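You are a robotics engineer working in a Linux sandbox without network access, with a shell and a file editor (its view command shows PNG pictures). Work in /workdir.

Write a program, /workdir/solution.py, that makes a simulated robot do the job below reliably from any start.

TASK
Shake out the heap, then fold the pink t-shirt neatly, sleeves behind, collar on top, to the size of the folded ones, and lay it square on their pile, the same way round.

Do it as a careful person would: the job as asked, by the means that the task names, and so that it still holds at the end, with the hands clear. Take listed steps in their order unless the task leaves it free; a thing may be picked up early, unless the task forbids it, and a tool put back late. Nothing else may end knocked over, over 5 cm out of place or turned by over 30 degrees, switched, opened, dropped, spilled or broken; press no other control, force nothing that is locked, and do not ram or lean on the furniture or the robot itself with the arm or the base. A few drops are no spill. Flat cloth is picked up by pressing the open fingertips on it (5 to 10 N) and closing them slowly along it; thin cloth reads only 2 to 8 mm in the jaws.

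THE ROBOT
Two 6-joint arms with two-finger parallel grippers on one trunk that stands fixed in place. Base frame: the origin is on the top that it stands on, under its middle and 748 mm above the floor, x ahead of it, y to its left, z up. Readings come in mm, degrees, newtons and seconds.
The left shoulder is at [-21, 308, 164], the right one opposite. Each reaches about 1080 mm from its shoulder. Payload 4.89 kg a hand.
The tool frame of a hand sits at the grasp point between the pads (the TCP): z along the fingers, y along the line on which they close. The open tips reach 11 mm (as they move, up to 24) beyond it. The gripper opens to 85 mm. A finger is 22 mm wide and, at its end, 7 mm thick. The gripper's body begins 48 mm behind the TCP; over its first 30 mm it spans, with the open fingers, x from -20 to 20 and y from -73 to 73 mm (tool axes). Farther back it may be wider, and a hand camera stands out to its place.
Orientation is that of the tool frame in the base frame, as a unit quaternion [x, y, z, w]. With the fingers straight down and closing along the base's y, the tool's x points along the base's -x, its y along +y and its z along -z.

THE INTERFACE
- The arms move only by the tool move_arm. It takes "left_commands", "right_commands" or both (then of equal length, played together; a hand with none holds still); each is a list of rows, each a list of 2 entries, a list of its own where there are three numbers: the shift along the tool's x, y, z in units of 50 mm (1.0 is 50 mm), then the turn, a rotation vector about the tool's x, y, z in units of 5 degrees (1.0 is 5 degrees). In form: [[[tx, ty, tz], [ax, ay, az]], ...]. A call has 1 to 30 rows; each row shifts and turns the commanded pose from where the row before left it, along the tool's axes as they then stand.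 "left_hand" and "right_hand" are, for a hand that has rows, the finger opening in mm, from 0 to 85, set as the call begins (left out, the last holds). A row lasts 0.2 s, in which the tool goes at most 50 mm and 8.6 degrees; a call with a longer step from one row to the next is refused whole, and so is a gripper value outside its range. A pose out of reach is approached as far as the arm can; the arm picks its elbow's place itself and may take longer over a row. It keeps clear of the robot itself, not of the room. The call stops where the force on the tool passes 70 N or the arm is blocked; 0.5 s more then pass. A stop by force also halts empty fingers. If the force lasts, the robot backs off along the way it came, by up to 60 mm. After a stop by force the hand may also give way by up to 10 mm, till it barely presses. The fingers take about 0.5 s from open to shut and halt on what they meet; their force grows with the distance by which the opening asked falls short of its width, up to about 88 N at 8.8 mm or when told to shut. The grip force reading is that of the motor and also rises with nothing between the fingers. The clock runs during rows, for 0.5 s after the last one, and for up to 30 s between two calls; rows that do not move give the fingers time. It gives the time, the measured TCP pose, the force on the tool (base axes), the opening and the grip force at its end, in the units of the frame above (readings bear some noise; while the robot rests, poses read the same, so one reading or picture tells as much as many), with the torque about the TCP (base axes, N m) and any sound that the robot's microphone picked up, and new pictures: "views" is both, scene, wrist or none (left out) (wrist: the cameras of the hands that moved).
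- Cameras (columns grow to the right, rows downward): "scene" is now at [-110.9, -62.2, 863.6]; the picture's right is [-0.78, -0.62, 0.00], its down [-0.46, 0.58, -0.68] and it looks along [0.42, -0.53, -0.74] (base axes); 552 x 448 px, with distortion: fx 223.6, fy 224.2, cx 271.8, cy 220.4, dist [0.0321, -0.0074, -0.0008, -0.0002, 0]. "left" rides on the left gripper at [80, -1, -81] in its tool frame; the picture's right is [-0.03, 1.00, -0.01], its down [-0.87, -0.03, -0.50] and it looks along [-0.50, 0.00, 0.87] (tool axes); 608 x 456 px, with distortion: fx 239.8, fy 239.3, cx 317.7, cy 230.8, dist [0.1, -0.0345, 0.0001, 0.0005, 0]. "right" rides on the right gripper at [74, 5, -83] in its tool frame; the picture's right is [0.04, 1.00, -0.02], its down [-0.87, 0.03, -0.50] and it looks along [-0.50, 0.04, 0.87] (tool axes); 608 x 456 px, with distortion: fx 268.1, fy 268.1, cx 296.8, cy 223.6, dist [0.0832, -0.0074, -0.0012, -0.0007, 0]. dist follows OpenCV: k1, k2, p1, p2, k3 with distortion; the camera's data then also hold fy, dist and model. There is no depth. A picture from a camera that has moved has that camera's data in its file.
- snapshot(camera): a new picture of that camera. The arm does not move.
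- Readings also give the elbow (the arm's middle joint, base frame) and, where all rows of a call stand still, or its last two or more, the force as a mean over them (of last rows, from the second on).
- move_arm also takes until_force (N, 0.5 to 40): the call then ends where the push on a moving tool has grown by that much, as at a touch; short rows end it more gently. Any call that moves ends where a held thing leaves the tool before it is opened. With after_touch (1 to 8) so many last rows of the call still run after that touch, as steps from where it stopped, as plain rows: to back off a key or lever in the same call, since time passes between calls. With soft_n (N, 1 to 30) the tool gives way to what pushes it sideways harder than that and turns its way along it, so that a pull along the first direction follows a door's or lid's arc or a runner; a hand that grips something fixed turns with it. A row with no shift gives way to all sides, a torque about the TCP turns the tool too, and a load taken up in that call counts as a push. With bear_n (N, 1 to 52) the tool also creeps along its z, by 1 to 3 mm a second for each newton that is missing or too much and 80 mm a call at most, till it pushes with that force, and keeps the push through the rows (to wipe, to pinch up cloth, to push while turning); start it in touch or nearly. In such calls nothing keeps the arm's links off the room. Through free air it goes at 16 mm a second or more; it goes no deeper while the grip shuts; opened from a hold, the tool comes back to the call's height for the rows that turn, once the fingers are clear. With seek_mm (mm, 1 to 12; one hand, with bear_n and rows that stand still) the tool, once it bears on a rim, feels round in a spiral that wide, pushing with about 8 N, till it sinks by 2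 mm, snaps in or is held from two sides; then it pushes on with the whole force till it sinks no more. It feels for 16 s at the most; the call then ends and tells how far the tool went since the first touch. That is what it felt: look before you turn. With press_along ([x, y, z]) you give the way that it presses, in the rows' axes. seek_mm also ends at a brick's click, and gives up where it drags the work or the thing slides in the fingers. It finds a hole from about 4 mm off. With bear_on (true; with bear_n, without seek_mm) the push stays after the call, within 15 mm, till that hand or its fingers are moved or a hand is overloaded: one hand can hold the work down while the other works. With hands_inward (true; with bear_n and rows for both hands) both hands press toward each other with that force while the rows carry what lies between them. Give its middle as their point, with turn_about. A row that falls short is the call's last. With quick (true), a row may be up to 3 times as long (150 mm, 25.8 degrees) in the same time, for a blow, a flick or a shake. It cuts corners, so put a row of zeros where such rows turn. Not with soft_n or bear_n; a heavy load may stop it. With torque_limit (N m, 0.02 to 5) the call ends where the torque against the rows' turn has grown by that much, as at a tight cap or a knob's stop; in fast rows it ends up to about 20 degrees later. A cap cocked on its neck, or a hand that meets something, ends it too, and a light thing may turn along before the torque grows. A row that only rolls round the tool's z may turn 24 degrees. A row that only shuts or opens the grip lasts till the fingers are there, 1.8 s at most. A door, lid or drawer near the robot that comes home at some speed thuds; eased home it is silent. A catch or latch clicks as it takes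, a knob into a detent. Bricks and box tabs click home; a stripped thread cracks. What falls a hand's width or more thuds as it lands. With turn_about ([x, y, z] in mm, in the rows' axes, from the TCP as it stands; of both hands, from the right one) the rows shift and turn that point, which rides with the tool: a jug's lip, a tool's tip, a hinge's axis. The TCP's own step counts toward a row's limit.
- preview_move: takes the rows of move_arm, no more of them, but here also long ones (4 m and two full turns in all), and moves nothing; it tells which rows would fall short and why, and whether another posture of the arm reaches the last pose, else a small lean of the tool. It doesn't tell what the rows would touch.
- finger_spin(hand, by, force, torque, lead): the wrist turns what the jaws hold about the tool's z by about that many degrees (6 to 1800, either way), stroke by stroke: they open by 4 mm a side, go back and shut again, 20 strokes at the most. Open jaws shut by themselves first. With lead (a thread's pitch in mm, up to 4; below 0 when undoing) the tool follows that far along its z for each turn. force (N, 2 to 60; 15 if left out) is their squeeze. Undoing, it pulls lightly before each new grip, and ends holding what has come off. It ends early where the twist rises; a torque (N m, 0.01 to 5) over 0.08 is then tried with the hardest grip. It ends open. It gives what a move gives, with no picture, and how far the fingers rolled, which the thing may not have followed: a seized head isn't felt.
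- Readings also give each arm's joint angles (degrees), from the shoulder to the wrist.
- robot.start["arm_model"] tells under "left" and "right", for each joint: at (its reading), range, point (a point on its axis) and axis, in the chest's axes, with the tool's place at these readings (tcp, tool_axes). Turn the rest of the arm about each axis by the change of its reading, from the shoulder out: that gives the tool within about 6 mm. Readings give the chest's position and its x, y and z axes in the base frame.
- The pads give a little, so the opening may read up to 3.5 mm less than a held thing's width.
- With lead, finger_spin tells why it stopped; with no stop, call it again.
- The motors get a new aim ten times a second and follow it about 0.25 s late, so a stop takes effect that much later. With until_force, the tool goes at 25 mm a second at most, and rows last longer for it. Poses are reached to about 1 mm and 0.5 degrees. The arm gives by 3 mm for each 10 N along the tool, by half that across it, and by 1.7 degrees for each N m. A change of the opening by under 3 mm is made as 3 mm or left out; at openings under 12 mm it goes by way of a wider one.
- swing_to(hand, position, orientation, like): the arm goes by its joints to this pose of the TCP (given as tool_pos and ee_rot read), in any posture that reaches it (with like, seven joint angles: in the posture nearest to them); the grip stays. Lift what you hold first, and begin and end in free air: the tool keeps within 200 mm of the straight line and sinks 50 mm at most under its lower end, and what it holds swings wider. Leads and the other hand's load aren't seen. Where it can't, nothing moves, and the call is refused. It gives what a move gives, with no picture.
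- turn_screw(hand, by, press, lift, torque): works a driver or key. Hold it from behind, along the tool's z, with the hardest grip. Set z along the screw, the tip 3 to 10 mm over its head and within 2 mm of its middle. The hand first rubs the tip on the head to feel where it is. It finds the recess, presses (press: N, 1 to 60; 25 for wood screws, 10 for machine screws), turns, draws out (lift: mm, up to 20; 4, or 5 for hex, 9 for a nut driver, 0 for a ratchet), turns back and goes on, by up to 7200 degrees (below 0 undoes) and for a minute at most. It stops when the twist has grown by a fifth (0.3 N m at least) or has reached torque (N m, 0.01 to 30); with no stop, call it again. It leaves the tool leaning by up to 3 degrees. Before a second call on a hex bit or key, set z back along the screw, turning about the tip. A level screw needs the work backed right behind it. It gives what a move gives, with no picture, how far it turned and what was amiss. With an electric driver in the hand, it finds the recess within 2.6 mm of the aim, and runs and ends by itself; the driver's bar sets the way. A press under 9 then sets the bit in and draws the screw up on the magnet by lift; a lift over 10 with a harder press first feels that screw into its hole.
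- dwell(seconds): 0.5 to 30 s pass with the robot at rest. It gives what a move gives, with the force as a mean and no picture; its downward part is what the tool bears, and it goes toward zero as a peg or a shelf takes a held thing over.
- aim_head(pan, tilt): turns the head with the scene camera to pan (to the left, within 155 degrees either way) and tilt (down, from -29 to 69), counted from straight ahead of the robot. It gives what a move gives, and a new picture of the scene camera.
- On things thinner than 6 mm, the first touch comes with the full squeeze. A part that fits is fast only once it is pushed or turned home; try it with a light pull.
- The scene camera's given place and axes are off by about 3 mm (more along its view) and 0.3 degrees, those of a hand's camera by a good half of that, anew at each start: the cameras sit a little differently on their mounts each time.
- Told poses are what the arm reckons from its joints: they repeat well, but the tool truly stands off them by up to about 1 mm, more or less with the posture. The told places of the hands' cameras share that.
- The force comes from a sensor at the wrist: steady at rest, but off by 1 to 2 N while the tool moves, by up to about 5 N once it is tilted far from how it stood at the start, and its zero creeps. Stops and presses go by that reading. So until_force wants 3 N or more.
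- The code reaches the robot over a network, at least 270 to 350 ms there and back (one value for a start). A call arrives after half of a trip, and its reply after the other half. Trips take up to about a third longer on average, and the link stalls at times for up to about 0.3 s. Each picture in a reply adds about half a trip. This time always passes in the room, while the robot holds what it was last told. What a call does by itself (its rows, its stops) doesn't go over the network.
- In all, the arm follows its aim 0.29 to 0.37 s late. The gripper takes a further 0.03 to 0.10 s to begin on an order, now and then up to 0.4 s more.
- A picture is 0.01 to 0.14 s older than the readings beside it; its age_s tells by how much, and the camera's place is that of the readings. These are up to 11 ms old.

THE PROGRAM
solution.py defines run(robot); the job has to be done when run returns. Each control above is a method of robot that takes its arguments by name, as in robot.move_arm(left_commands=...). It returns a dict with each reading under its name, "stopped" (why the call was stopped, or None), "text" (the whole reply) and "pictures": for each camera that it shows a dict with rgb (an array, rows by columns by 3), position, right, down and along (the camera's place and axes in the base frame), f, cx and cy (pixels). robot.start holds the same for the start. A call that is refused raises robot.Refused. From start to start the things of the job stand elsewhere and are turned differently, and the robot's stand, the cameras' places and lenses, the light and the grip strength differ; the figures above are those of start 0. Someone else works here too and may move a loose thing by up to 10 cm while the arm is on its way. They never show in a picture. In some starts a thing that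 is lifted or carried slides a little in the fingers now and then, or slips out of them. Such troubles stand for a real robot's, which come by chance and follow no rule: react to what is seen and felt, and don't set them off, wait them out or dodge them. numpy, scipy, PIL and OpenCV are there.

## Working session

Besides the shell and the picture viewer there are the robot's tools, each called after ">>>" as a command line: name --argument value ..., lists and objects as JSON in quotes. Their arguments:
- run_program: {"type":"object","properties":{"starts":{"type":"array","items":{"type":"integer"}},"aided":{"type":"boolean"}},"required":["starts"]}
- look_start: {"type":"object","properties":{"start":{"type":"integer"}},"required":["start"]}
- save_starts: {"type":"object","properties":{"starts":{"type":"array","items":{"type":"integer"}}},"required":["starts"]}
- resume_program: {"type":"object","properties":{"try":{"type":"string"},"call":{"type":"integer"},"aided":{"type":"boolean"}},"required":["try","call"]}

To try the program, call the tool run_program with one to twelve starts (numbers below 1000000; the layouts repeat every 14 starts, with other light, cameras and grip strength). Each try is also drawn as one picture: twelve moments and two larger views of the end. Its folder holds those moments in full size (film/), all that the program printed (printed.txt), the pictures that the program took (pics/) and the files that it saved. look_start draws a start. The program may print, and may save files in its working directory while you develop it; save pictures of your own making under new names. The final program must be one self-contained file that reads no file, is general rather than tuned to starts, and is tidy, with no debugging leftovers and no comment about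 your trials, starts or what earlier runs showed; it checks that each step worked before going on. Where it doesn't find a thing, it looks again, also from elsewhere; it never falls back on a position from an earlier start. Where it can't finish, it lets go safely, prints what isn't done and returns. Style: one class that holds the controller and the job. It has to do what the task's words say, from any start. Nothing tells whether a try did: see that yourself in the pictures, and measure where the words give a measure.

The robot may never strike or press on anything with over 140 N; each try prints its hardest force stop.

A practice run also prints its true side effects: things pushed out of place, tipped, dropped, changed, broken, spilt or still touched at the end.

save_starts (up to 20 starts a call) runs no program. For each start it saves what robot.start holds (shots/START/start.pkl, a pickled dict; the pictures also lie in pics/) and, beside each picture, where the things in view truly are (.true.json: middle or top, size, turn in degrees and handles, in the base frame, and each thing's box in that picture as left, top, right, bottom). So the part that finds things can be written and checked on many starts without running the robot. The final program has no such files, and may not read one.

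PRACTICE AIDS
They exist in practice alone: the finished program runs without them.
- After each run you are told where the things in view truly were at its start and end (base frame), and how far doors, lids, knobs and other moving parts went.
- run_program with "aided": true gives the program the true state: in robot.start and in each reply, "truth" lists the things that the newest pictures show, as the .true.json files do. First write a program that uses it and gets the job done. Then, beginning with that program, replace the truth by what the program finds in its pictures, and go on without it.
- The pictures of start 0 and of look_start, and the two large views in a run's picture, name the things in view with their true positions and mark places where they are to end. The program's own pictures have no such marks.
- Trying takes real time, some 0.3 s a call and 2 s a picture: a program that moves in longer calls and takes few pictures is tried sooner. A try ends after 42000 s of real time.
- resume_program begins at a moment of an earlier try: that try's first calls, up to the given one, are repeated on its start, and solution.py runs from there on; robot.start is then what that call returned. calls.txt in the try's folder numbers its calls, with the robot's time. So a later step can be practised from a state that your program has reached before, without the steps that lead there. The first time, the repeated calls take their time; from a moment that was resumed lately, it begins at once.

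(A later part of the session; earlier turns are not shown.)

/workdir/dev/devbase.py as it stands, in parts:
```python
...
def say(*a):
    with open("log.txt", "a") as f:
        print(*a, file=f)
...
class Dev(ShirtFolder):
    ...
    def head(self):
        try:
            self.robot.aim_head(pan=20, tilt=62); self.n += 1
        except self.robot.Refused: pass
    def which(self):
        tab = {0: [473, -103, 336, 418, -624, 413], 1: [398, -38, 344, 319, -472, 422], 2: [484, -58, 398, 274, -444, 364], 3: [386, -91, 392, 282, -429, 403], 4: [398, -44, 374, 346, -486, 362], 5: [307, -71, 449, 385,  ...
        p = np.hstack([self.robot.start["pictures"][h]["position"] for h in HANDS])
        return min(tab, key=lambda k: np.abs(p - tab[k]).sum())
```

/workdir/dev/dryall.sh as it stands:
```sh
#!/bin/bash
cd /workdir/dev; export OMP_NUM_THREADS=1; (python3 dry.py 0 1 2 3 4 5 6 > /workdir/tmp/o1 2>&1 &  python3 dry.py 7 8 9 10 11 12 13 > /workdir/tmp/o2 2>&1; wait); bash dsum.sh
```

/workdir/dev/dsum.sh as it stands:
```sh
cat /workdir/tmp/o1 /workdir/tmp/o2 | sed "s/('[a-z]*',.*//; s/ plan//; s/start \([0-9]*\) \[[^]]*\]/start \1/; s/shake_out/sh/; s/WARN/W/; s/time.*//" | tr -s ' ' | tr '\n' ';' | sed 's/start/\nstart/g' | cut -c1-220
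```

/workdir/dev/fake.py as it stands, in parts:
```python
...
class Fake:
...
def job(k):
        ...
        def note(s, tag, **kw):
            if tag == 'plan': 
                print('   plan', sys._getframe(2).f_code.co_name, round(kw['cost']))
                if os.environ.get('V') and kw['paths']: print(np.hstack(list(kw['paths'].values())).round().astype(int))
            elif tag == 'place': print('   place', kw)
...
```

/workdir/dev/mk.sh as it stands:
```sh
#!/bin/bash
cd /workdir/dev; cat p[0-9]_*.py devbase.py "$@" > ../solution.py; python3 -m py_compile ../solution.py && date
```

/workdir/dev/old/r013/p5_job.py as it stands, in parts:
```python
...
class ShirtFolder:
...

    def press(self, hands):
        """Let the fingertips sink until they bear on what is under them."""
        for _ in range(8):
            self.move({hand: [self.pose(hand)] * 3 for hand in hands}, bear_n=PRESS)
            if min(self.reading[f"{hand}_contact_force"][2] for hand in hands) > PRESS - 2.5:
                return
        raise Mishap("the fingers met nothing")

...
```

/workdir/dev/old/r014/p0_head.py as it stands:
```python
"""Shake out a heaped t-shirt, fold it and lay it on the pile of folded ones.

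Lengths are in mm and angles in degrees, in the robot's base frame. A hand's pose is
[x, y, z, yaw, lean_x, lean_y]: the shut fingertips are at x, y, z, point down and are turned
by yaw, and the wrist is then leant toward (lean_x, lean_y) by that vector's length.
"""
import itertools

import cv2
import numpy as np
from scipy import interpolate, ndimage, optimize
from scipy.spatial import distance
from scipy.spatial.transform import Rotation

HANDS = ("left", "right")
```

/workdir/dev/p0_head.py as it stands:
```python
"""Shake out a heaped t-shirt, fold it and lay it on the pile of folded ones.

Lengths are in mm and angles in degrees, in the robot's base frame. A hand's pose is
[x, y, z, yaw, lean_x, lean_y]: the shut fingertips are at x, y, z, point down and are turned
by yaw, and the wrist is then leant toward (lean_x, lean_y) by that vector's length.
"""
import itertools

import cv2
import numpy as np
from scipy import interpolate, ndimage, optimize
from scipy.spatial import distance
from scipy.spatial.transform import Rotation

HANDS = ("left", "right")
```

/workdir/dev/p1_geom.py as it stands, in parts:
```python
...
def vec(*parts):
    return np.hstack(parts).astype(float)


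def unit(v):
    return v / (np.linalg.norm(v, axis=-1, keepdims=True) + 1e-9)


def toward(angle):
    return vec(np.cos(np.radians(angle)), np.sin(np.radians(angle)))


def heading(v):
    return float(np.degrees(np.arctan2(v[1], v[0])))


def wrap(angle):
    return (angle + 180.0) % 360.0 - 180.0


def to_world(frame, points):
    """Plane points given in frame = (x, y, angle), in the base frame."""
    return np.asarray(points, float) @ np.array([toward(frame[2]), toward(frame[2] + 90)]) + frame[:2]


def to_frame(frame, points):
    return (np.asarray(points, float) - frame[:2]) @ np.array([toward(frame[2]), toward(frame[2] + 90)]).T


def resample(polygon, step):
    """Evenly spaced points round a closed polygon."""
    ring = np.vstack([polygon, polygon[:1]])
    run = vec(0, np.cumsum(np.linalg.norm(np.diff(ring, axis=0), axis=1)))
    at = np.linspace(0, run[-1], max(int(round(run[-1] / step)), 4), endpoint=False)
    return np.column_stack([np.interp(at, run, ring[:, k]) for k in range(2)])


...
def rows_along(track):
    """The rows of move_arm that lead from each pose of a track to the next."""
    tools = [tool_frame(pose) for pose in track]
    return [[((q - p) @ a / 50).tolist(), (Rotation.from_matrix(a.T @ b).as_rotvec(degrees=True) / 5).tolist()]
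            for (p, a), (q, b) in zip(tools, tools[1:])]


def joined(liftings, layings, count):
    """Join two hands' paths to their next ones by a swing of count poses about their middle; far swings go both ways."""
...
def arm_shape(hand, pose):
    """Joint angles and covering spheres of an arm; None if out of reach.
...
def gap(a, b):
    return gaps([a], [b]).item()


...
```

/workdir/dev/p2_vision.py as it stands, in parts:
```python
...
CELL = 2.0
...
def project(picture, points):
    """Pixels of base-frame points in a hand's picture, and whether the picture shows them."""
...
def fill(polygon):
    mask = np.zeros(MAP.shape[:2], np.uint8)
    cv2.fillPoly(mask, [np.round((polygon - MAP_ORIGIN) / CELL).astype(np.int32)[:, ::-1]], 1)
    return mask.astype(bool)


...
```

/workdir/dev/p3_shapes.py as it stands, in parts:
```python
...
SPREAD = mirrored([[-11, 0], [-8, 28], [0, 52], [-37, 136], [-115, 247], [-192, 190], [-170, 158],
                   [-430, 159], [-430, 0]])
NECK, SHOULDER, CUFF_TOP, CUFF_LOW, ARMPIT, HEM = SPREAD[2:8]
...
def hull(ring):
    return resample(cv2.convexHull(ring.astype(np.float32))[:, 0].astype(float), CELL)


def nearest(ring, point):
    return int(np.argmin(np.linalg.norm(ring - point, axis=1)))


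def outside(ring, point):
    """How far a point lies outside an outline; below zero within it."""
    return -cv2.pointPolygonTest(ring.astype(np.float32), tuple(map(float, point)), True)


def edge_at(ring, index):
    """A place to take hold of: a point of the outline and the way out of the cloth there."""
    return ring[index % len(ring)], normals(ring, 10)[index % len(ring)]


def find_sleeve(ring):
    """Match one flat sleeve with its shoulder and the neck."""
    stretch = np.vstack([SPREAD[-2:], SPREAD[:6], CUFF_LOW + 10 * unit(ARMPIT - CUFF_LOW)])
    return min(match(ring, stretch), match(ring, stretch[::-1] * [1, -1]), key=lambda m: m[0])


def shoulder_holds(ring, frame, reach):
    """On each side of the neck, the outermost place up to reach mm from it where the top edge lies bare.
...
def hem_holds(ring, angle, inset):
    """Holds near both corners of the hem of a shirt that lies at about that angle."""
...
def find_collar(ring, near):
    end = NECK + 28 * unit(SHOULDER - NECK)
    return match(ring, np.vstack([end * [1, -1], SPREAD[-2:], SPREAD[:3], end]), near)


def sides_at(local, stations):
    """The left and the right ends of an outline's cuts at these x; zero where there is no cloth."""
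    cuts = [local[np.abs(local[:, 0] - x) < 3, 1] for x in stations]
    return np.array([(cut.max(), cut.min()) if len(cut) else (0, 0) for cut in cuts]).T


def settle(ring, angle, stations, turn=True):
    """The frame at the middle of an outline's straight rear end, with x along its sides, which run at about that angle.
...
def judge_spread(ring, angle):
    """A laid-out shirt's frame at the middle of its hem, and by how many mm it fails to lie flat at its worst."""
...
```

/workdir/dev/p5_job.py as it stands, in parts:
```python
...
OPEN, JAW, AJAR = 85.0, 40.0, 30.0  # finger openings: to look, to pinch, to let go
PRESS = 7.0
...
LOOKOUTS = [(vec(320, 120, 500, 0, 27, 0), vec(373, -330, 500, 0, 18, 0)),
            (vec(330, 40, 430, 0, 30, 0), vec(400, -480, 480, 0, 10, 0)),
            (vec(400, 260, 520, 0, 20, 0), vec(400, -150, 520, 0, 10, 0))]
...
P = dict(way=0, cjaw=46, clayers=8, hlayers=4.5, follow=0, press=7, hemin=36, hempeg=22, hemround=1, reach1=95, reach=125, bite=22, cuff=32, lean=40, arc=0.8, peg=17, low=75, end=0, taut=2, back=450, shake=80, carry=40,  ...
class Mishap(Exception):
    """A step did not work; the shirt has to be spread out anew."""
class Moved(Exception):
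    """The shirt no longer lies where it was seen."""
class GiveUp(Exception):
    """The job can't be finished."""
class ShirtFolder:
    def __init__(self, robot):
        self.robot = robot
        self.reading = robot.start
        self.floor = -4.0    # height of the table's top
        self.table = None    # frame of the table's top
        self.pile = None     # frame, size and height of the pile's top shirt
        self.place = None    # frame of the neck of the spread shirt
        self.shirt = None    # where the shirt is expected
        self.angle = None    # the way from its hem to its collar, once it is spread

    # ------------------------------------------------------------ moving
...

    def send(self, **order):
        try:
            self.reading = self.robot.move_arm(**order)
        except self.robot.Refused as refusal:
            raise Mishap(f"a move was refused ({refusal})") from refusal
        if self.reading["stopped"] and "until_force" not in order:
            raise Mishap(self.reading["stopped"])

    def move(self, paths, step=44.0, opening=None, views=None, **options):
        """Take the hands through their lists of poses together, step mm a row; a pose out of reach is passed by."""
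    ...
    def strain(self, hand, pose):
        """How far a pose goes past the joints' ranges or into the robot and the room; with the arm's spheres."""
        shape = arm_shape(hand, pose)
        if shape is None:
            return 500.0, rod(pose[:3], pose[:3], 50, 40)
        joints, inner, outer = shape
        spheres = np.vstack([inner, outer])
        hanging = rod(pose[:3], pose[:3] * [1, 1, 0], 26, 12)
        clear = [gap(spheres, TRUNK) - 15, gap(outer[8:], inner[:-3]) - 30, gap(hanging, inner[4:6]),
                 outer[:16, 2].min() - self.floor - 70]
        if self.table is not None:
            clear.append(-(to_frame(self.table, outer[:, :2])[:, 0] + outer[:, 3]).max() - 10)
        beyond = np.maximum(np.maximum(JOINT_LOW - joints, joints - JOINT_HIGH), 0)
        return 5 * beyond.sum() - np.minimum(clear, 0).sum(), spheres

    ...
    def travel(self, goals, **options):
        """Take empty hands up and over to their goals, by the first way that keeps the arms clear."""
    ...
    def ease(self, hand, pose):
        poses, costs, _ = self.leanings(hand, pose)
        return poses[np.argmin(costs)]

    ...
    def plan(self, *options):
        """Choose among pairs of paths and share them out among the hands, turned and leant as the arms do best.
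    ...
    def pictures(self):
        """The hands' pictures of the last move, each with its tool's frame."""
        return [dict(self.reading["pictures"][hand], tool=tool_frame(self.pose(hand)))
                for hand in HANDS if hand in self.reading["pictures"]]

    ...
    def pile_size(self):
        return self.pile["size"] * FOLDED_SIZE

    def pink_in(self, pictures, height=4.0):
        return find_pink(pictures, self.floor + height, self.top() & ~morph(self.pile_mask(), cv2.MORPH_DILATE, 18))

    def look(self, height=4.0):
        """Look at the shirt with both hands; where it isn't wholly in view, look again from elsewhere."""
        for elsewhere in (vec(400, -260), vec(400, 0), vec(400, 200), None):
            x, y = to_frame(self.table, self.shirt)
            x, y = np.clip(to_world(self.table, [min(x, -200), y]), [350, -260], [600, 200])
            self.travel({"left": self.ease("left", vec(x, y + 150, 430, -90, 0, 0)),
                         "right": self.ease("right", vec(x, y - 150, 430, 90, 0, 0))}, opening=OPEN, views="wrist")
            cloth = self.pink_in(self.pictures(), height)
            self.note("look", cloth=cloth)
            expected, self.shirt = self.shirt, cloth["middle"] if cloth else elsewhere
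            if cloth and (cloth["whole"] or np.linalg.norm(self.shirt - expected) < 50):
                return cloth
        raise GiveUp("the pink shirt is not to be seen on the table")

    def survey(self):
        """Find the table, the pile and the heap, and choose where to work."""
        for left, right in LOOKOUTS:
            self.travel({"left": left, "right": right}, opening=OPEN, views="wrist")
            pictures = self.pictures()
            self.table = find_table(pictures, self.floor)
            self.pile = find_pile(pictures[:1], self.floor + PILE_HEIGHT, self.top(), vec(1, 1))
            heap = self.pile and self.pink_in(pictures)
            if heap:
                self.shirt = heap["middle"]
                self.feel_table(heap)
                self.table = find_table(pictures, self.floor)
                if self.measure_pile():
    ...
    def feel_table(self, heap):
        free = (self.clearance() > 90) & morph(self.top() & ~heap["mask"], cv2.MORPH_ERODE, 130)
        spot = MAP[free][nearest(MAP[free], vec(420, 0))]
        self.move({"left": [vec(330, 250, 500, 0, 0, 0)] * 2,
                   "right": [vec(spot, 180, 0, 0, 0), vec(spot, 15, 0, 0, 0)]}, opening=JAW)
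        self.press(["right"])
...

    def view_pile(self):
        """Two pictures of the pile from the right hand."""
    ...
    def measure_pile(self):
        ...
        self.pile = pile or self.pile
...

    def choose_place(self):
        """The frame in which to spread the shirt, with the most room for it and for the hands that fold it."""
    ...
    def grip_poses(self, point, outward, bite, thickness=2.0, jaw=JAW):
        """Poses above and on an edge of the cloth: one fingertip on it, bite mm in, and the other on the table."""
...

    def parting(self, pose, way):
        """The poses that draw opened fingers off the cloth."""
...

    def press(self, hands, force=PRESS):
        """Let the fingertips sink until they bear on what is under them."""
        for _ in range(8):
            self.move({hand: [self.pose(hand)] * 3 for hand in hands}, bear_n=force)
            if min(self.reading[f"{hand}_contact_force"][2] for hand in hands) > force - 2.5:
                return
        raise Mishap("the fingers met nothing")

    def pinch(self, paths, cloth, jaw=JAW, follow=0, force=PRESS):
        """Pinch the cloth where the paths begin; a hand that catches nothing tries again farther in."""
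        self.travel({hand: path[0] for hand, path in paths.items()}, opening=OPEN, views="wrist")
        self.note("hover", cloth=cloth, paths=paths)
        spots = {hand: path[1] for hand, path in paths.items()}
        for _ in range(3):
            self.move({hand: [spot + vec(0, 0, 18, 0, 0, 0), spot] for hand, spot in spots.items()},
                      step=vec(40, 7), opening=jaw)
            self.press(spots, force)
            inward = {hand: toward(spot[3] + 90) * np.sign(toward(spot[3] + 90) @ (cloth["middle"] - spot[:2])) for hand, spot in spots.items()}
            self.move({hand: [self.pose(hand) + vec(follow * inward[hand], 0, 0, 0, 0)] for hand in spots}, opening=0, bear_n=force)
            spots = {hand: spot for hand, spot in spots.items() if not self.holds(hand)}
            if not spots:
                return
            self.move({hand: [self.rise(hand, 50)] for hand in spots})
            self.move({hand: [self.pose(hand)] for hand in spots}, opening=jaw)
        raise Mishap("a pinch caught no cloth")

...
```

```bash
cd /workdir/dev && python3 - <<'E'
def sub(f,a,b,n=1):
    s=open(f).read(); assert s.count(a)>=1,(f,a); open(f,'w').write(s.replace(a,b,n))
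j='p5_job.py'
s=open(j).read()
import re
s=re.sub(r"P = dict\(.*\)\n","P = dict(cjaw=56, clayers=12, hlayers=4.5, hemin=36, reach1=95, reach=125, bite=22, cuff=32, lean=40, peg=17, carry=50, over=5, tilt=25, hemgrip=27, hlean=30, hbite=36, hline=0, span=66, accept=2, pat=0, aside=4)\n",s)
s=s.replace('''        self.angle = None    # the way from its hem to its collar, once it is spread
''','''        self.collar = None   # frame at which its neck is expected, where that is known
        self.seen = None     # the shirt as it was seen since the last move
''')
s=s.replace('''    def send(self, **order):
        try:''','''    def send(self, **order):
        self.seen = None
        try:''')
s=s.replace('''        for elsewhere in (vec(400, -260)''','''        if self.seen:
            return self.seen
        for elsewhere in (vec(400, -260)''')
s=s.replace('''            if cloth and (cloth["whole"] or np.linalg.norm(self.shirt - expected) < 50):
                return cloth
        raise GiveUp("the pink shirt is not to be seen on the table")
''','''            if cloth and (cloth["whole"] or np.linalg.norm(self.shirt - expected) < 50):
                self.seen = dict(cloth, confirmed=np.linalg.norm(self.shirt - expected) < 3)
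                return self.seen
        raise GiveUp("the pink shirt is not to be seen on the table")

    def still_there(self, cloth):
        """Whether the hands above the cloth see its edge where it was."""
        shifts = []
        for picture in self.pictures():
            now, ring = self.pink_in([picture]), cloth["outline"]
            shown = project(picture, np.column_stack([ring, np.full(len(ring), self.floor)]))[2]
            near = ring[shown & (np.linalg.norm(ring - picture["tool"][0][:2], axis=1) < 60)]
            if now and len(near):
                shifts.append(np.percentile([abs(outside(now["outline"], point)) for point in near], 75))
        return max(shifts, default=np.inf) < 15
''')
i=s.index("    def pinch(")
s=s[:i]+'''    def pinch(self, paths, cloth, jaw=JAW):
        """Pinch the cloth where the paths begin. A pinch that catches nothing draws the cloth nearer and is repeated."""
        self.travel({hand: path[0] for hand, path in paths.items()}, opening=OPEN, views="wrist")
        self.note("hover", cloth=cloth, paths=paths)
        if not (cloth["confirmed"] or self.still_there(cloth)):
            raise Moved()
        spots = {hand: path[1] for hand, path in paths.items()}
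        for _ in range(3):
            self.move({hand: [spot + vec(0, 0, 18, 0, 0, 0), spot] for hand, spot in spots.items()},
                      step=vec(40, 7), opening=jaw)
            self.press(spots)
            self.move({hand: [self.pose(hand)] for hand in spots}, opening=0, bear_n=PRESS)
            spots = {hand: spot for hand, spot in spots.items() if not self.holds(hand)}
            if not spots:
                return
            self.move({hand: [self.pose(hand) + vec(0, 0, 50, 0, 0, 0)] for hand in spots})
            self.move({hand: [self.pose(hand)] for hand in spots}, opening=jaw)
        raise Mishap("a pinch caught no cloth")

    def carry(self, paths, first, last, **options):
        """Follow a stretch of the paths, and make sure that the cloth came along."""
        self.move({hand: path[first:last] for hand, path in paths.items()}, **options)
        if not all(self.holds(hand) for hand in paths):
            raise Mishap("the cloth slipped from the fingers")

    def let_go(self, paths):
        self.move({hand: [self.pose(hand), self.pose(hand), *path[-2:]] for hand, path in paths.items()},
                  step=25.0, opening=AJAR)

    def put_down(self):
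        """Trail what the hands still hold up onto the free part of the table, and let go."""
        shut = {hand: self.pose(hand) for hand in HANDS if self.reading[f"{hand}_finger_gap"] < 15}
        held = [pose[:3] for hand, pose in shut.items() if self.holds(hand) and pose[2] > self.floor + 35]
        if held:
            anchor = np.mean(held, axis=0)
            stops = [vec(anchor[:2], 430), vec(to_world(self.place, [-380, 0]), 430), vec(self.place[:2], self.floor + 30)]
            with contextlib.suppress(Mishap):
                self.move({hand: [self.ease(hand, vec(pose[:3] + stop - anchor, pose[3], 0, 0)) for stop in stops]
                           for hand, pose in shut.items()}, step=30.0)
        with contextlib.suppress(Mishap):
            self.move({hand: [self.pose(hand)] * 3 + [self.rise(hand, 150)] for hand in HANDS}, opening=JAW)

    # ------------------------------------------------------------ spreading

    def draw_out(self, cloth):
        """Pull the heap along the table by the corner that sticks out of it farthest."""
        ring = cloth["outline"]
        spokes = ring - cloth["middle"]
        point, outward = edge_at(ring, np.argmax(np.linalg.norm(spokes, axis=1) + 0.3 * spokes @ toward(30)))
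        above, on = self.grip_poses(point, heading(outward), 37)
        pull = to_world(self.table, vec(-230, to_frame(self.table, point)[1] + 520)) - on[:2]
        outset = 156 * toward(heading(pull) - np.clip(wrap(heading(pull) - heading(point - cloth["middle"])) - 55, 0, 20))
        path = [above, on] + [on + vec(shift, rise, 0, 0, 0) for shift, rise in ((outset, 70), (0.88 * pull, 70), (pull, 14))]
        self.travel({"left": vec(350, 470, 430, -90, 0, 0)})
        paths = self.plan([path + self.parting(path[-1], unit(pull))])
        self.pinch(paths, cloth)
        self.carry(paths, 2, -2, step=35.0)
        self.let_go(paths)
        self.shirt, self.collar = on[:2] + pull - 230 * unit(pull), None

    def shake_out(self, cloth, holds, place, flip, peg):
        """Lift the shirt by two places on one end, shake it, and lay it down with that end at a place."""
        mirror, liftings, layings = vec(1, -1 if flip else 1), [], []
        lopsided = (holds[0][2] + holds[1][2])[1] * mirror[1]
        slack = max(np.linalg.norm(holds[0][2] - holds[1][2]) - np.linalg.norm(holds[0][0] - holds[1][0]), 0) / 2 + 6
        for point, facing, spot in holds:
            above, on = self.grip_poses(point, facing, peg)
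            liftings.append([above, on, above + vec(-60 * toward(facing), 134, 0, 0, 0)])
            x, y = spot * mirror - [peg / 2, 0]
            y += 2 * np.sign(y)
            laying = [vec(to_world(place, [x - back, y - aside * lopsided]), self.floor + height, place[2] + 90 + 180 * flip, 0, 0)
                      for back, aside, height in ((210, 0.5, min(525 + x, 490)), (450, 0.6, 435 + x),
                                                  (360, 0.9, 358 + x), (130, 1, 53), (0, 0, 14))]
            sagging = laying[0] - vec(slack * np.sign(y) * toward(place[2] + 90), 0, 0, 0, 0)
            layings.append([sagging] + laying + self.parting(laying[-1], toward(place[2])))
        paths = self.plan(*joined(liftings, layings, 4))
        self.pinch(paths, cloth)
        self.carry(paths, 2, 6)
        # The hands part until the edge between them is straight, and keep that distance.
        self.carry(paths, 6, 7, step=5.0, until_force=5)
        if self.reading["stopped"]:
            for hand, path in paths.items():
                path[6:, :2] += self.pose(hand)[:2] - path[6, :2] + 3 * unit(path[5, :2] - path[6, :2])
        dips = vec(1, 1, 0, 0, 1, 1, 0, 0)[:, None] * vec(0, 0, 80, 0, 0, 0)
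        self.carry({hand: path[6] - dips for hand, path in paths.items()}, 0, None, step=140.0, quick=True)
        self.carry(paths, 7, -2, step=35.0)
        self.let_go(paths)
        self.shirt, self.collar = to_world(self.place, [HEM[0] / 2, 0]), self.place

    def spread(self):
        """Shake the shirt out until it lies flat on its face."""
        lays, by_hem = 0, False
        for _ in range(9):
            cloth = self.look()
            ring, face_up, open_wide = cloth["outline"], cloth["print"] > 600, cloth["area"] > 95000
            laid, neck = lays > 0 and open_wide, None
            if laid:
                frame, flaw = judge_spread(ring, self.place[2])
                self.note("flat", frame=frame, flaw=flaw)
                neck = self.collar = vec(to_world(frame, [-HEM[0], 0]), frame[2])
                if flaw < P["accept"] + 3 * lays and not face_up and not by_hem:
                    return
            else:
                misfit, frame = find_sleeve(ring)
                if self.collar is not None:
                    misfit, frame = min((misfit, frame), find_collar(ring, self.collar), key=lambda m: m[0])
                self.note("sleeve", misfit=misfit, frame=frame)
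                neck = frame if misfit < 4.5 else None
            by_hem = laid and not face_up and lays % 2 == 0
            if by_hem:
                foot = vec(to_world(self.place, [HEM[0], 0]), self.place[2] + 180)
                self.shake_out(cloth, hem_holds(ring, self.place[2], P["hemin"]), foot, False, 22)
            elif neck is not None:
                holds = shoulder_holds(ring, neck, P["reach"] if lays else P["reach1"])
                self.shake_out(cloth, holds, self.place, face_up or self.collar is None, P["peg"])
            else:
                self.draw_out(cloth)
            lays = 0 if neck is None else lays + 1
        raise GiveUp("the shirt would not lie flat")

    # ------------------------------------------------------------ folding

    def fold(self, cloth, grips, line, inward, height, lean, thickness=2.0):
        """Carry two places on the cloth's edge, each with its bite, over a line given by a point and the way across."""
        paths = []
        for point, bite in grips:
            above, on = self.grip_poses(point, heading(-inward), bite, thickness, max(JAW, bite + 6))
            arm = (line - on[:2]) @ inward
            arc = ((0.34, 0.45 * arm, 0.2), (0.9, 0.75 * arm, 0.5), (1.6, 0.45 * arm, 0.85), (2, 0, 1))
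            path = [above, on] + [vec(on[:4] + vec(share * arm * inward, max(rise, height), 0), tilt * lean * inward)
                                  for share, rise, tilt in arc]
            paths.append(path + self.parting(path[-1], inward))
        paths = self.plan(paths)
        self.pinch(paths, cloth, max(JAW, bite + 6))
        self.carry(paths, 2, -2, step=30.0)
        self.let_go(paths)

    def fold_side(self, side):
        """Fold one side in, with its sleeve: first the left one as the shirt lies, then the right."""
        cloth, angle = self.look(), self.collar[2]
        width, stations = self.pile_size()[1], np.arange(50, 200, 10)
        frame = settle(cloth["outline"], angle, stations, turn=False)
        local = to_frame(frame, cloth["outline"]) * [1, side]
        # Pinching draws the shirt toward the hands, and the line with it.
        line = width / 2 + 10 if side > 0 else np.median(sides_at(local, stations)[1]) + width + 10
        x, sleeve = local[np.argmax(local @ [-1, 1]), 0] + P["hemgrip"], local[local[:, 0] > 300]
        grips = [(sleeve[np.argmax(sleeve[:, 1])], P["cuff"]), (vec(x, sides_at(local, [x + 8])[0]), P["bite"])]
        self.fold(cloth, [(to_world(frame, point * [1, side]), bite) for point, bite in grips],
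                  to_world(frame, [0, side * line]), -side * toward(angle + 90), 16, P["lean"])
        edge = sides_at(to_frame(frame, self.look()["outline"]) * [1, side], np.arange(20, 390, 60))
        self.note("side", line=line, edge=edge[0], width=edge[0] - edge[1])

    def fold_in_half(self):
        """Lay the collar end over onto the hem."""
        cloth = self.look()
        ring = cloth["outline"]
        frame = settle(ring, self.collar[2], np.arange(40, 380, 10))
        grips = [(ring[nearest(ring, to_world(frame, [-HEM[0] - 10, y]))], P["hbite"]) for y in (P["span"], -P["span"])]
        length = np.mean([to_frame(frame, point)[0] for point, _ in grips])
        self.note("strip", frame=frame, length=length)
        self.fold(cloth, grips, to_world(frame, [length / 2 + P["hline"], 0]), -toward(frame[2]), 24, P["hlean"], P["hlayers"])
        self.collar, self.shirt = vec(frame[:2], wrap(frame[2] + 180)), to_world(frame, [length / 4, 0])

    def stack(self):
        """Lift the folded shirt by the corners of its open end and drape it on the pile."""
        self.measure_pile()
        cloth = self.look(12)
        ring = hull(cloth["outline"])
        packet, pile = settle(ring, self.collar[2], np.arange(30, 170, 10)), self.pile["frame"]
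        local, back, liftings, layings = to_frame(packet, ring), -toward(packet[2]), [], []
        start = -(self.pile_size()[0] + local[:, 0].max()) / 2
        self.note("packet", frame=packet, length=local[:, 0].max(), sides=sides_at(local, np.arange(20, 200, 40)))
        for y in (P["span"], -P["span"]):
            length = local[np.abs(local[:, 1] - y) < 10, 0].max()
            hang = length - 0.75 * P["carry"]
            above, on = self.grip_poses(to_world(packet, [length, y]), packet[2], P["carry"], P["clayers"], P["cjaw"])
            held = vec(to_world(packet, [hang + 15, y]), on[2:4], 0, 0)
            liftings.append([above, on, held + vec(0.3 * hang * back, 0.6 * hang, 0, 0, 0), held + vec(0.7 * hang * back, hang + 100, 0, 0, 0)])
            drape = [vec(to_world(pile, [start + hang * s * (1.3 - 0.3 * s) + P["over"] * (1 - s), y - P["aside"]]),
                         self.pile["z"] + 16 + hang * (1 - s) * (1 + 0.3 * s), on[3] + pile[2] - packet[2], s * P["tilt"] * toward(pile[2]))
                     for s in np.linspace(0, 1, 8)]
            layings.append([drape[0] + vec(0, 0, 55, 0, 0, 0), *drape, *self.parting(drape[-1], toward(pile[2]))])
        paths = self.plan(*joined(liftings, layings, 5))
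        self.pinch(paths, cloth, P["cjaw"])
        self.carry(paths, 2, 4, step=30.0)
        self.carry(paths, 4, 8, step=25.0)
        self.carry(paths, 8, 12, step=20.0)
        self.carry(paths, 12, -2, step=20.0)
        self.let_go(paths)
'''
open(j,'w').write(s)
sub(j,'''    def press(self, hands, force=PRESS):''','''    def press(self, hands):''')
sub(j,'bear_n=force','bear_n=PRESS'); sub(j,'> force - 2.5','> PRESS - 2.5')
sub('p0_head.py','import itertools','import contextlib\nimport itertools')
sub('fake.py','''        s.r = r
''','''        r['stopped'] = None; s.r = r
''')
E
cat > dry.py <<'E'
from fake import *
def cl(frame, poly):
    ring = resample(to_world(frame, poly), CELL); return dict(outline=ring, middle=ring.mean(0), whole=True, area=1e5, print=0, mask=fill(ring), confirmed=True)
box = lambda a, b, c, d: np.array([[a, c], [b, c], [b, d], [a, d]], float)
P.update(eval(os.environ.get('PP', '{}')))
for k in map(int, sys.argv[1:]):
    t0 = time.time()
    j, heap = job(k); heap['confirmed'] = True; now = [heap]
    j.pink_in = lambda *a: now.pop(0) if len(now) > 1 else now[0]
    j.pictures = lambda: []; j.still_there = lambda c: True; j.measure_pile = lambda: j.view_pile() == []
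    j.place = f = j.choose_place(); print('start', k, j.pile['frame'], f); j.shirt = heap['middle']
    try:
        if not os.environ.get('END'):
            j.travel(dict(zip(HANDS, LOOKOUTS[0])))
            j.feel_table(heap); j.floor = -4; j.view_pile()
            j.look(); j.draw_out(heap); m = j.shirt; j.look()
            fr = vec(m + [-110, 100], 150); now[0] = cl(f, SPREAD)
            j.shake_out(heap, [(to_world(fr, p), 150, vec(*p)) for p in ((-35, 130), (-18, -92))], f, True, 17); j.look()
            j.shake_out(heap, [(to_world(f, p), f[2] + t, vec(*p)) for p, t in (((-56, 163), 30), ((-56, -163), -10))], f, bool(os.environ.get('FLIP')), 17); j.look()
            j.shake_out(heap, hem_holds(now[0]['outline'], f[2], 36), vec(to_world(f, [-430, 0]), f[2] + 180), False, 22); j.look()
            now[0] = cl(f, np.minimum(SPREAD, [999, 88]) + [0, 13]); j.fold_side(1)
            now[0] = cl(f, box(-430, -7, -83, 93)); j.fold_side(-1)
        else:
            j.collar = f; now[0] = cl(f, box(-430, -7, -83, 93)); j.shirt = now[0]['middle']; j.look()
        now[0] = dict(cl(f, box(-430, -215, -83, 93)), print=3000); j.fold_in_half()
        j.stack(); j.look(); j.view_pile()
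    except Mishap as e: print('   MISHAP', e)
    print('  time', round(time.time() - t0))
E
bash dryall.sh
```

```text
start 0 [ 330. -210. -108.]; draw_out 0; sh 83; sh 37; sh 6; fold 11; fold 0; fold 91; W travel view_pile 23 77 ; W travel view_pile 23 179 ; stack 193; ;
start 1 [ 340. -210. -105.]; draw_out 0; sh 78; sh 35; sh 7; fold 11; fold 0; fold 92; W travel view_pile 30 77 ; W travel view_pile 30 147 ; stack 436; W carry stack 7 29 ; ;
start 2 [ 320. -220. -111.]; draw_out 3; sh 86; sh 44; sh 6; fold 11; fold 0; fold 95; W travel view_pile 14 59 ; W travel view_pile 14 179 ; stack 599; W travel pinch 0 26 ; W pinch stack 0 28 ; W carry stack 6 29 ; W l
start 3 [ 350. -260. -114.]; draw_out 0; sh 89; sh 50; sh 8; fold 11; fold 0; fold 97; stack 154; ;
start 4 [ 330. -230. -105.]; draw_out 0; sh 71; sh 49; sh 10; fold 11; fold 0; fold 95; stack 336; W carry stack 1 39 ; ;
start 5 [ 340. -200. -108.]; draw_out 0; sh 86; sh 30; sh 5; fold 11; fold 0; fold 95; stack 1106; W carry stack 15 -21 ; W let_go stack 15 13 ; ;
start 6 [ 380. -320. -108.]; draw_out 0; sh 107; sh 94; sh 31; fold 36; fold 8; fold 254; stack 133; ;
start 7 [ 340. -220. -105.]; draw_out 0; sh 77; sh 41; sh 8; fold 11; fold 0; fold 94; stack 364; W carry stack 2 69 ; W carry stack 4 39 ; ;
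start 8 [ 390. -290. -105.]; draw_out 0; sh 77; sh 52; sh 27; fold 11; fold 0; fold 137; W travel view_pile 15 79 ; W travel view_pile 15 230 ; stack 226; ;
start 9 [ 330. -220. -108.]; draw_out 0; sh 84; sh 42; sh 7; fold 11; fold 0; fold 92; stack 284; ;
start 10 [ 340. -240. -105.]; draw_out 0; sh 71; sh 48; sh 12; fold 11; fold 0; fold 96; stack 186; ;
start 11 [ 310. -250. -96.]; draw_out 20; sh 51; sh 96; sh 22; fold 711; W travel pinch 14 208 ; W pinch fold 18 222 ; W press pinch 18 222 ; W pinch fold 18 222 ; W carry fold 2 169 ; fold 18; fold 355; W travel pinch 0
start 12 [ 330. -240. -102.]; draw_out 0; sh 62; sh 39; sh 15; fold 114; W pinch fold 4 225 ; W press pinch 4 225 ; W pinch fold 4 225 ; fold 9; fold 98; stack 323; W carry stack 2 28 ; ;
start 13 [ 310. -220. -120.]; draw_out 0; sh 102; sh 38; sh 3; fold 12; fold 0; fold 88; W travel view_pile 41 59 ; W travel view_pile 41 200 ; stack 235; W carry stack 3 39 ; ;
```

```bash
cd /workdir/dev && grep -h WARN ../tmp/o1 ../tmp/o2 | sed 's/array//g; s/  */ /g' | cut -c1-170 | awk 'NR<=30'; END=1 V=1 python3 dry.py 5 | sed -n '/plan stack/,$p' | head -22
```

```text
 WARN travel view_pile 23 77 ('right', ([540.6, 205.2, 226. , 162. , 11.3, 6.8]), ([ 41.8, 59.6, 11.5, 58. , 87.6, -120.4]))
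 WARN travel view_pile 23 179 ('right', ([540.6, 205.2, 226. , 162. , 11.3, 6.8]), ([ 41.8, 59.6, 11.5, 58. , 87.6, -120.4]))
 WARN travel view_pile 30 77 ('right', ([526.7, 216.2, 226. , 165. , 11. , 7.4]), ([ 43.3, 60.3, 10. , 57.2, 87.9, -122. ]))
 WARN travel view_pile 30 147 ('right', ([526.7, 216.2, 226. , 165. , 11. , 7.4]), ([ 43.3, 60.3, 10. , 57.2, 87.9, -122. ]))
 WARN carry stack 7 29 ('left', ([113.6, 285. , 116.5, -88.9, 0.8, -18.6]), ([ 39.1, -44.8, 146. , 88.6, 103.8, -48.3]))
 WARN travel view_pile 14 59 ('right', ([552.1, 183.6, 226. , 159. , 5.4, 14. ]), ([ 43.1, 58.8, 13.2, 58.4, 96.5, -115.1]))
 WARN travel view_pile 14 179 ('right', ([552.1, 183.6, 226. , 159. , 5.4, 14. ]), ([ 43.1, 58.8, 13.2, 58.4, 96.5, -115.1]))
 WARN travel pinch 0 26 
 WARN pinch stack 0 28 
 WARN carry stack 6 29 ('left', ([138.9, 287.2, 55.7, -50.4, 44. , -3.5]), ([ 2.9, -12.5, 144.7, 88.1, 91.2, -47. ]))
 WARN let_go stack 4 26 ('left', ([173.8, 316. , 111.5, -50.4, 34.8, -2.7]), ([ -4. , -25.5, 139.9, 79.8, 94.8, -52.9]))
 WARN carry stack 1 39 ('left', ([165.3, 275.4, 53.3, -93.8, 30.5, -2.7]), ([ 5.2, -20.8, 146.6, 95.1, 89.9, -88.6]))
 WARN carry stack 15 -21 ('left', ([125.6, 269.6, 59. , -48.5, 26. , -16. ]), ([ 22.8, -22. , 146.2, 94. , 94.5, -24.5]))
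 WARN let_go stack 15 13 ('left', ([159.1, 299.3, 99.9, -48.5, 28.8, -1.8]), ([ -1.3, -32.7, 143.9, 82.4, 92.4, -49.1]))
 WARN carry stack 2 69 ('left', ([ 42.8, 242.1, 273.9, -75. , -8.4, 5.3]), ([ 55. , -60.4, 128.7, 77.5, 93.9, -20.3]))
 WARN carry stack 4 39 ('left', ([115.9, 276.7, 116.4, -84.9, 16.7, -16.8]), ([ 27.4, -36.4, 142.5, 83.4, 97. , -56.1]))
 WARN travel view_pile 15 79 ('right', ([576.7, 136.2, 226. , 165. , 13.5, 11.9]), ([ 37.4, 58.7, 12.9, 53.6, 91.2, -127.4]))
 WARN travel view_pile 15 230 ('right', ([576.7, 136.2, 226. , 165. , 13.5, 11.9]), ([ 37.4, 58.7, 12.9, 53.6, 91.2, -127.4]))
 WARN travel pinch 14 208 ('right', ([ 555.3, -159.4, 116. , 84. , -2.2, -20.9]), ([ 3.8, 10.1, 115. , 128.8, 69.3, -79.6]))
 WARN pinch fold 18 222 ('right', ([ 555.3, -159.4, -0. , 84. , 0.2, -21.1]), ([ 3.5, 23. , 119.3, 143.4, 68.9, -80.2]))
 WARN press pinch 18 222 ('right', ([ 555.3, -159.4, -0. , 84. , 0.2, -21.1]), ([ 3.5, 23. , 119.3, 143.4, 68.9, -80.2]))
 WARN pinch fold 18 222 ('right', ([ 555.3, -159.4, -0. , 84. , 0.2, -21.1]), ([ 3.5, 23. , 119.3, 143.4, 68.9, -80.2]))
 WARN carry fold 2 169 ('right', ([ 542.5, -158. , 17. , 84. , -2. , -15. ]), ([ 7. , 19.3, 120.5, 143.7, 75.3, -76.5]))
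 WARN travel pinch 0 23 
 WARN pinch fold 0 24 
 WARN press pinch 0 26 
 WARN pinch fold 0 26 
 WARN let_go fold 6 28 ('left', ([295. , 200.7, 73.6, -6. , 5.2, 33.3]), ([-14. , -25.6, 151.2, 111.1, 59.2, -24. ]))
 WARN travel view_pile 0 28 
 WARN carry stack 10 34 ('right', ([ 38.5, 119.8, 114.5, 94.6, 30.7, -12.7]), ([ 61.2, 9.4, 118.4, 123.7, 56.9, -34.6]))
   plan stack 1106
[[408 207 116 -18 -10   3 534 166 116 162   0   0]
 [408 207   5 -18  -6  13 534 166   5 162   3  10]
 [391 156 112 -18 -10   3 517 115 112 162  10  -3]
 [370  88 283 -18 -10   3 495  47 283 162  10  -3]
 [277 108 280 -26  -9   4 396  51 280 154   9  -4]
 [185 127 278 -33  -8   5 296  54 278 147   8  -5]
 [ 94 145 275 -41  -8   7 194  59 275 139   8  -7]
 [  5 162 273 -48  -7   7  92  64 273 132   7  -7]
 [  5 162 218 -48  -7   7  92  64 218 132   7  -7]
 [ 28 183 199 -48  -4  10 115  84 199 132   9  -5]
 [ 50 202 178 -48  -4   8 137 103 178 132  12  -3]
 [ 70 220 154 -48   5  -2 157 121 154 132  15   0]
 [ 88 236 129 -48   4 -10 176 138 129 132  17   2]
 [105 251 102 -48  -1 -31 192 152 102 132  20   4]
 [120 265  72 -48   2 -28 208 166  72 132  23   7]
 [134 277  40 -48  61   2 221 178  40 132  25 -16]
 [152 293  55 -48  50   6 240 195  55 132  23  -4]
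 [167 307 155 -48   3 -12 255 208 155 132  16   1]]
   WARN carry stack 15 -21 ('left', array([125.6, 269.6,  59. , -48.5,  26. , -16. ]), array([ 22.8, -22. , 146.2,  94. ,  94.5, -24.5]))
   WARN let_go stack 15 13 ('left', array([159.1, 299.3,  99.9, -48.5,  28.8,  -1.8]), array([ -1.3, -32.7, 143.9,  82.4,  92.4, -49.1]))
  time 5
```

```bash
cd /workdir/dev && python3 - <<'E'
from fake import *
j,_=job(5)
NI=['foot']*3+['sh']*3+['up']*8+['el']*3; NO=['fore']*8+['w1']*3+['body']*5+['tip']*2+['link']*3+['cam']*2
for tip in (vec(134,277,40),vec(146,264,40)):
  print(tip)
  for ly in range(20,-41,-10):
    row=[]
    for lx in range(-10,61,10):
        p=vec(tip,-48,lx,ly); s=arm_shape('left',p)
        if s is None: row.append('   --     '); continue
        q,i,o=s; a,b=o[8:],i[:-3]; D=distance.cdist(a[:,:3],b[:,:3])-a[:,3:]-b[:,3]; u,v=np.unravel_index(D.argmin(),D.shape)
        row.append(f"{D.min():3.0f} {NO[8+u][:3]:3}/{NI[v][:2]}")
    print(f"{ly:3d}",' | '.join(row))
E
```

```text
[134. 277.  40.]
 20    --      |    --      |    --      | -77 bod/sh | -59 lin/sh | -31 lin/sh |  -7 lin/sh |  16 lin/sh
 10    --      |    --      | -80 cam/sh | -57 cam/sh | -33 cam/sh |  -9 cam/sh |  13 cam/sh |  33 lin/sh
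  0 -73 cam/sh | -72 cam/sh | -57 cam/sh | -37 cam/sh | -15 cam/sh |   6 cam/sh |  27 cam/sh |  47 tip/sh
-10 -40 cam/sh | -38 cam/sh | -28 cam/sh | -12 cam/sh |   6 cam/sh |  25 cam/sh |  43 cam/sh |  59 tip/sh
-20 -12 cam/sh |  -9 cam/sh |   0 cam/sh |  13 cam/sh |  28 cam/sh |  45 cam/sh |  62 cam/sh |  71 tip/sh
-30  14 cam/sh |  18 cam/sh |  26 cam/sh |  38 cam/sh |  51 cam/sh |  66 cam/sh |  76 tip/fo |  76 tip/fo
-40  39 cam/sh |  43 cam/sh |  51 cam/sh |  61 cam/sh |  73 cam/sh |  77 tip/fo |  78 tip/fo |  78 tip/fo
[146. 264.  40.]
 20    --      |    --      | -99 bod/sh | -63 lin/sh | -36 lin/sh | -11 lin/sh |  13 lin/sh |  34 lin/sh
 10    --      | -88 bod/sh | -63 cam/sh | -40 cam/sh | -17 cam/sh |   6 cam/sh |  28 cam/sh |  46 tip/sh
  0 -53 cam/sh | -50 cam/sh | -36 cam/sh | -18 cam/sh |   2 cam/sh |  23 cam/sh |  43 cam/sh |  59 tip/sh
-10 -22 cam/sh | -18 cam/sh |  -8 cam/sh |   7 cam/sh |  24 cam/sh |  42 cam/sh |  61 cam/sh |  72 tip/sh
-20   6 cam/sh |  10 cam/sh |  19 cam/sh |  32 cam/sh |  47 cam/sh |  63 cam/sh |  80 cam/sh |  84 tip/sh
-30  31 cam/sh |  36 cam/sh |  44 cam/sh |  56 cam/sh |  69 cam/sh |  84 cam/sh |  93 tip/fo |  94 tip/fo
-40  55 cam/sh |  60 cam/sh |  69 cam/sh |  79 cam/sh |  91 cam/sh |  95 tip/fo |  95 tip/fo |  95 tip/fo
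```

```bash
cd /workdir/dev && python3 - <<'E'
def sub(f,a,b,n=1):
    s=open(f).read(); assert s.count(a)>=1,(f,a); open(f,'w').write(s.replace(a,b,n))
j='p5_job.py'
sub(j,'''gap(outer[8:], inner[:-3]) - 30, gap(hanging, inner[4:6]),
                 outer''','''gap(outer[8:-2], inner[:-3]) - 30, gap(outer[-2:], inner[:-3]) - 6,
                 gap(hanging, inner[4:6]), outer''')
sub(j,'''to_world(frame, [length / 4, 0])

''','''to_world(frame, [length / 4, 0])
        self.look(12)

''')
E
END=1 bash dryall.sh; END=1 V=1 python3 dry.py 5 2 | sed -n '/plan stack/,/time/p' | awk 'NR%21>8 || /plan/'
```

```text
start 0 [ 330. -210. -108.]; fold 91; stack 193; ;
start 1 [ 340. -210. -105.]; fold 92; stack 409; W carry stack 7 29 ; ;
start 2 [ 320. -220. -111.]; fold 95; stack 426; W travel pinch 0 26 ; W pinch stack 0 28 ; ;
start 3 [ 350. -260. -114.]; fold 97; stack 154; ;
start 4 [ 330. -230. -105.]; fold 95; stack 336; W carry stack 1 39 ; ;
start 5 [ 340. -200. -108.]; fold 95; stack 394; ;
start 6 [ 380. -320. -108.]; fold 254; stack 133; ;
start 7 [ 340. -220. -105.]; fold 94; stack 464; W carry stack 2 69 ; W carry stack 14 24 ; ;
start 8 [ 390. -290. -105.]; fold 137; stack 224; ;
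start 9 [ 330. -220. -108.]; fold 92; stack 284; ;
start 10 [ 340. -240. -105.]; fold 96; stack 184; ;
start 11 [ 310. -250. -96.]; fold 301; W travel pinch 0 23 ; W pinch fold 0 24 ; W press pinch 0 26 ; W pinch fold 0 26 ; W let_go fold 0 28 ; W travel look 0 28 ; stack 479; W carry stack 4 28 ; W let_go stack 2 32 ; ;
start 12 [ 330. -240. -102.]; fold 98; stack 323; W carry stack 2 28 ; ;
start 13 [ 310. -220. -120.]; fold 88; stack 205; ;
   plan stack 394
 [  5 162 273 -48  -7   7  92  64 273 132   7  -7]
 [  5 162 218 -48  -7   7  92  64 218 132   7  -7]
 [ 28 183 199 -48  -4  10 115  84 199 132   9  -5]
 [ 50 202 178 -48  -4   8 137 103 178 132  12  -3]
 [ 70 220 154 -48   1   0 157 121 154 132  15   0]
 [ 88 236 129 -48  -5  -4 176 138 129 132  17   2]
 [105 251 102 -48   3 -19 192 152 102 132  20   4]
 [120 265  72 -48   2 -28 208 166  72 132  23   7]
 [134 277  40 -48   4 -26 221 178  40 132  25   9]
 [152 293  55 -48   4 -26 240 195  55 132  25   9]
 [167 307 155 -48   3 -12 255 208 155 132  16   1]]
  time 6
   plan stack 426
 [ 13 183 218 -50  -9   3  97  81 218 130   6  -8]
 [ 37 203 199 -50  -7   6 121 101 199 130   9  -5]
 [ 59 221 178 -50  -4   3 143 120 178 130  12  -3]
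 [ 80 238 154 -50  -8  -7 164 137 154 130  15  -1]
 [ 99 254 129 -50   4 -11 183 152 129 130  17   1]
 [116 268 102 -50   2 -20 200 167 102 130  20   4]
 [132 281  72 -50  22 -19 216 180  72 130  47   2]
 [146 293  40 -50  25 -17 230 191  40 130  50   4]
 [165 309  55 -50  25 -17 249 207  55 130  50   4]
 [180 322 155 -50   2 -12 265 220 155 130  19   4]]
   WARN travel pinch 0 26 
   WARN pinch stack 0 28 
```

```bash
cd /workdir/dev && python3 - <<'E'
s=open('devbase.py').read()
i=s.index("    def which(self):")
s=s[:i]+'''    def layout(self):
        tab = [(209,167,-10),(202,227,2),(213,265,40),(278,110,-29),(207,206,-4),(200,259,42),(301,35,-1),(205,223,5),(179,198,84),(219,214,2),(211,183,8),(122,197,5),(149,161,-10),(279,261,34)]
        return int(np.argmin(np.abs((np.array(tab) - self.pile["frame"]) * [1, 1, 2]).sum(1)))
    def still_there(self, cloth):
        ok = ShirtFolder.still_there(self, cloth)
        if not ok: self.note("MOVED")
        paths = self.last_paths
        if len(paths["right"]) > 16:
            r = self.robot.preview_move(**{h + "_commands": rows_along(p) for h, p in paths.items()})
            if "every row" not in r["text"]: say("     TEXT PREVIEW", r["text"][:400].replace("\\n", " "))
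        return ok
    def plan(self, *options):
        Dev.last_paths = ShirtFolder.plan(self, *options)
        return Dev.last_paths
'''
open('devbase.py','w').write(s)
E
cat > x9.py <<'E'
def run(robot):
    j = Dev(robot)
    j.head()
    try:
        j.survey()
        k = j.layout()
        P.update({1: dict(), 2: dict(clayers=16), 5: dict(cjaw=64, carry=58, clayers=15), 7: dict(tilt=10), 6: dict(clayers=16, over=15), 8: dict(cjaw=64, carry=58),
                  11: dict(tilt=10, clayers=16), 12: dict(hbite=42), 13: dict(clayers=20, over=-5), 9: dict(hbite=42, cjaw=64, carry=58, clayers=18, tilt=10),
                  10: dict(pat=1, over=-5), 3: dict(pat=1, clayers=16), 0: {}, 4: {}}[k])
        say("LAYOUT", k, P)
        def pat():
            if not P["pat"]: return
            f = settle(hull(j.look(12)["outline"]), j.collar[2], np.arange(30, 170, 10))
            j.travel({"left": vec(350, 470, 430, -90, 0, 0)})
            for x in (70, 25):
                p = vec(to_world(f, [x, 0]), j.floor + 22, f[2], 0, 0)
                j.travel({"right": p + vec(0, 0, 60, 0, 0, 0)}, opening=70)
                j.move({"right": [p]}, step=15.0); j.press(["right"])
            j.look(12); j.note("patted")
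        stages = [j.spread, lambda: j.fold_side(1), lambda: j.fold_side(-1), j.fold_in_half, pat, j.stack]
        moved = 0
        while stages and moved < 5:
            try:
                stages[0](); stages.pop(0)
            except Moved:
                moved += 1
        j.travel({"left": vec(350, 250, 430, -90, 0, 0), "right": vec(350, -50, 430, 90, 0, 0)})
        j.view_pile()
    except Exception:
        say(traceback.format_exc())
E
./mk.sh x9.py
```

```text
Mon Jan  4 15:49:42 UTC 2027
```

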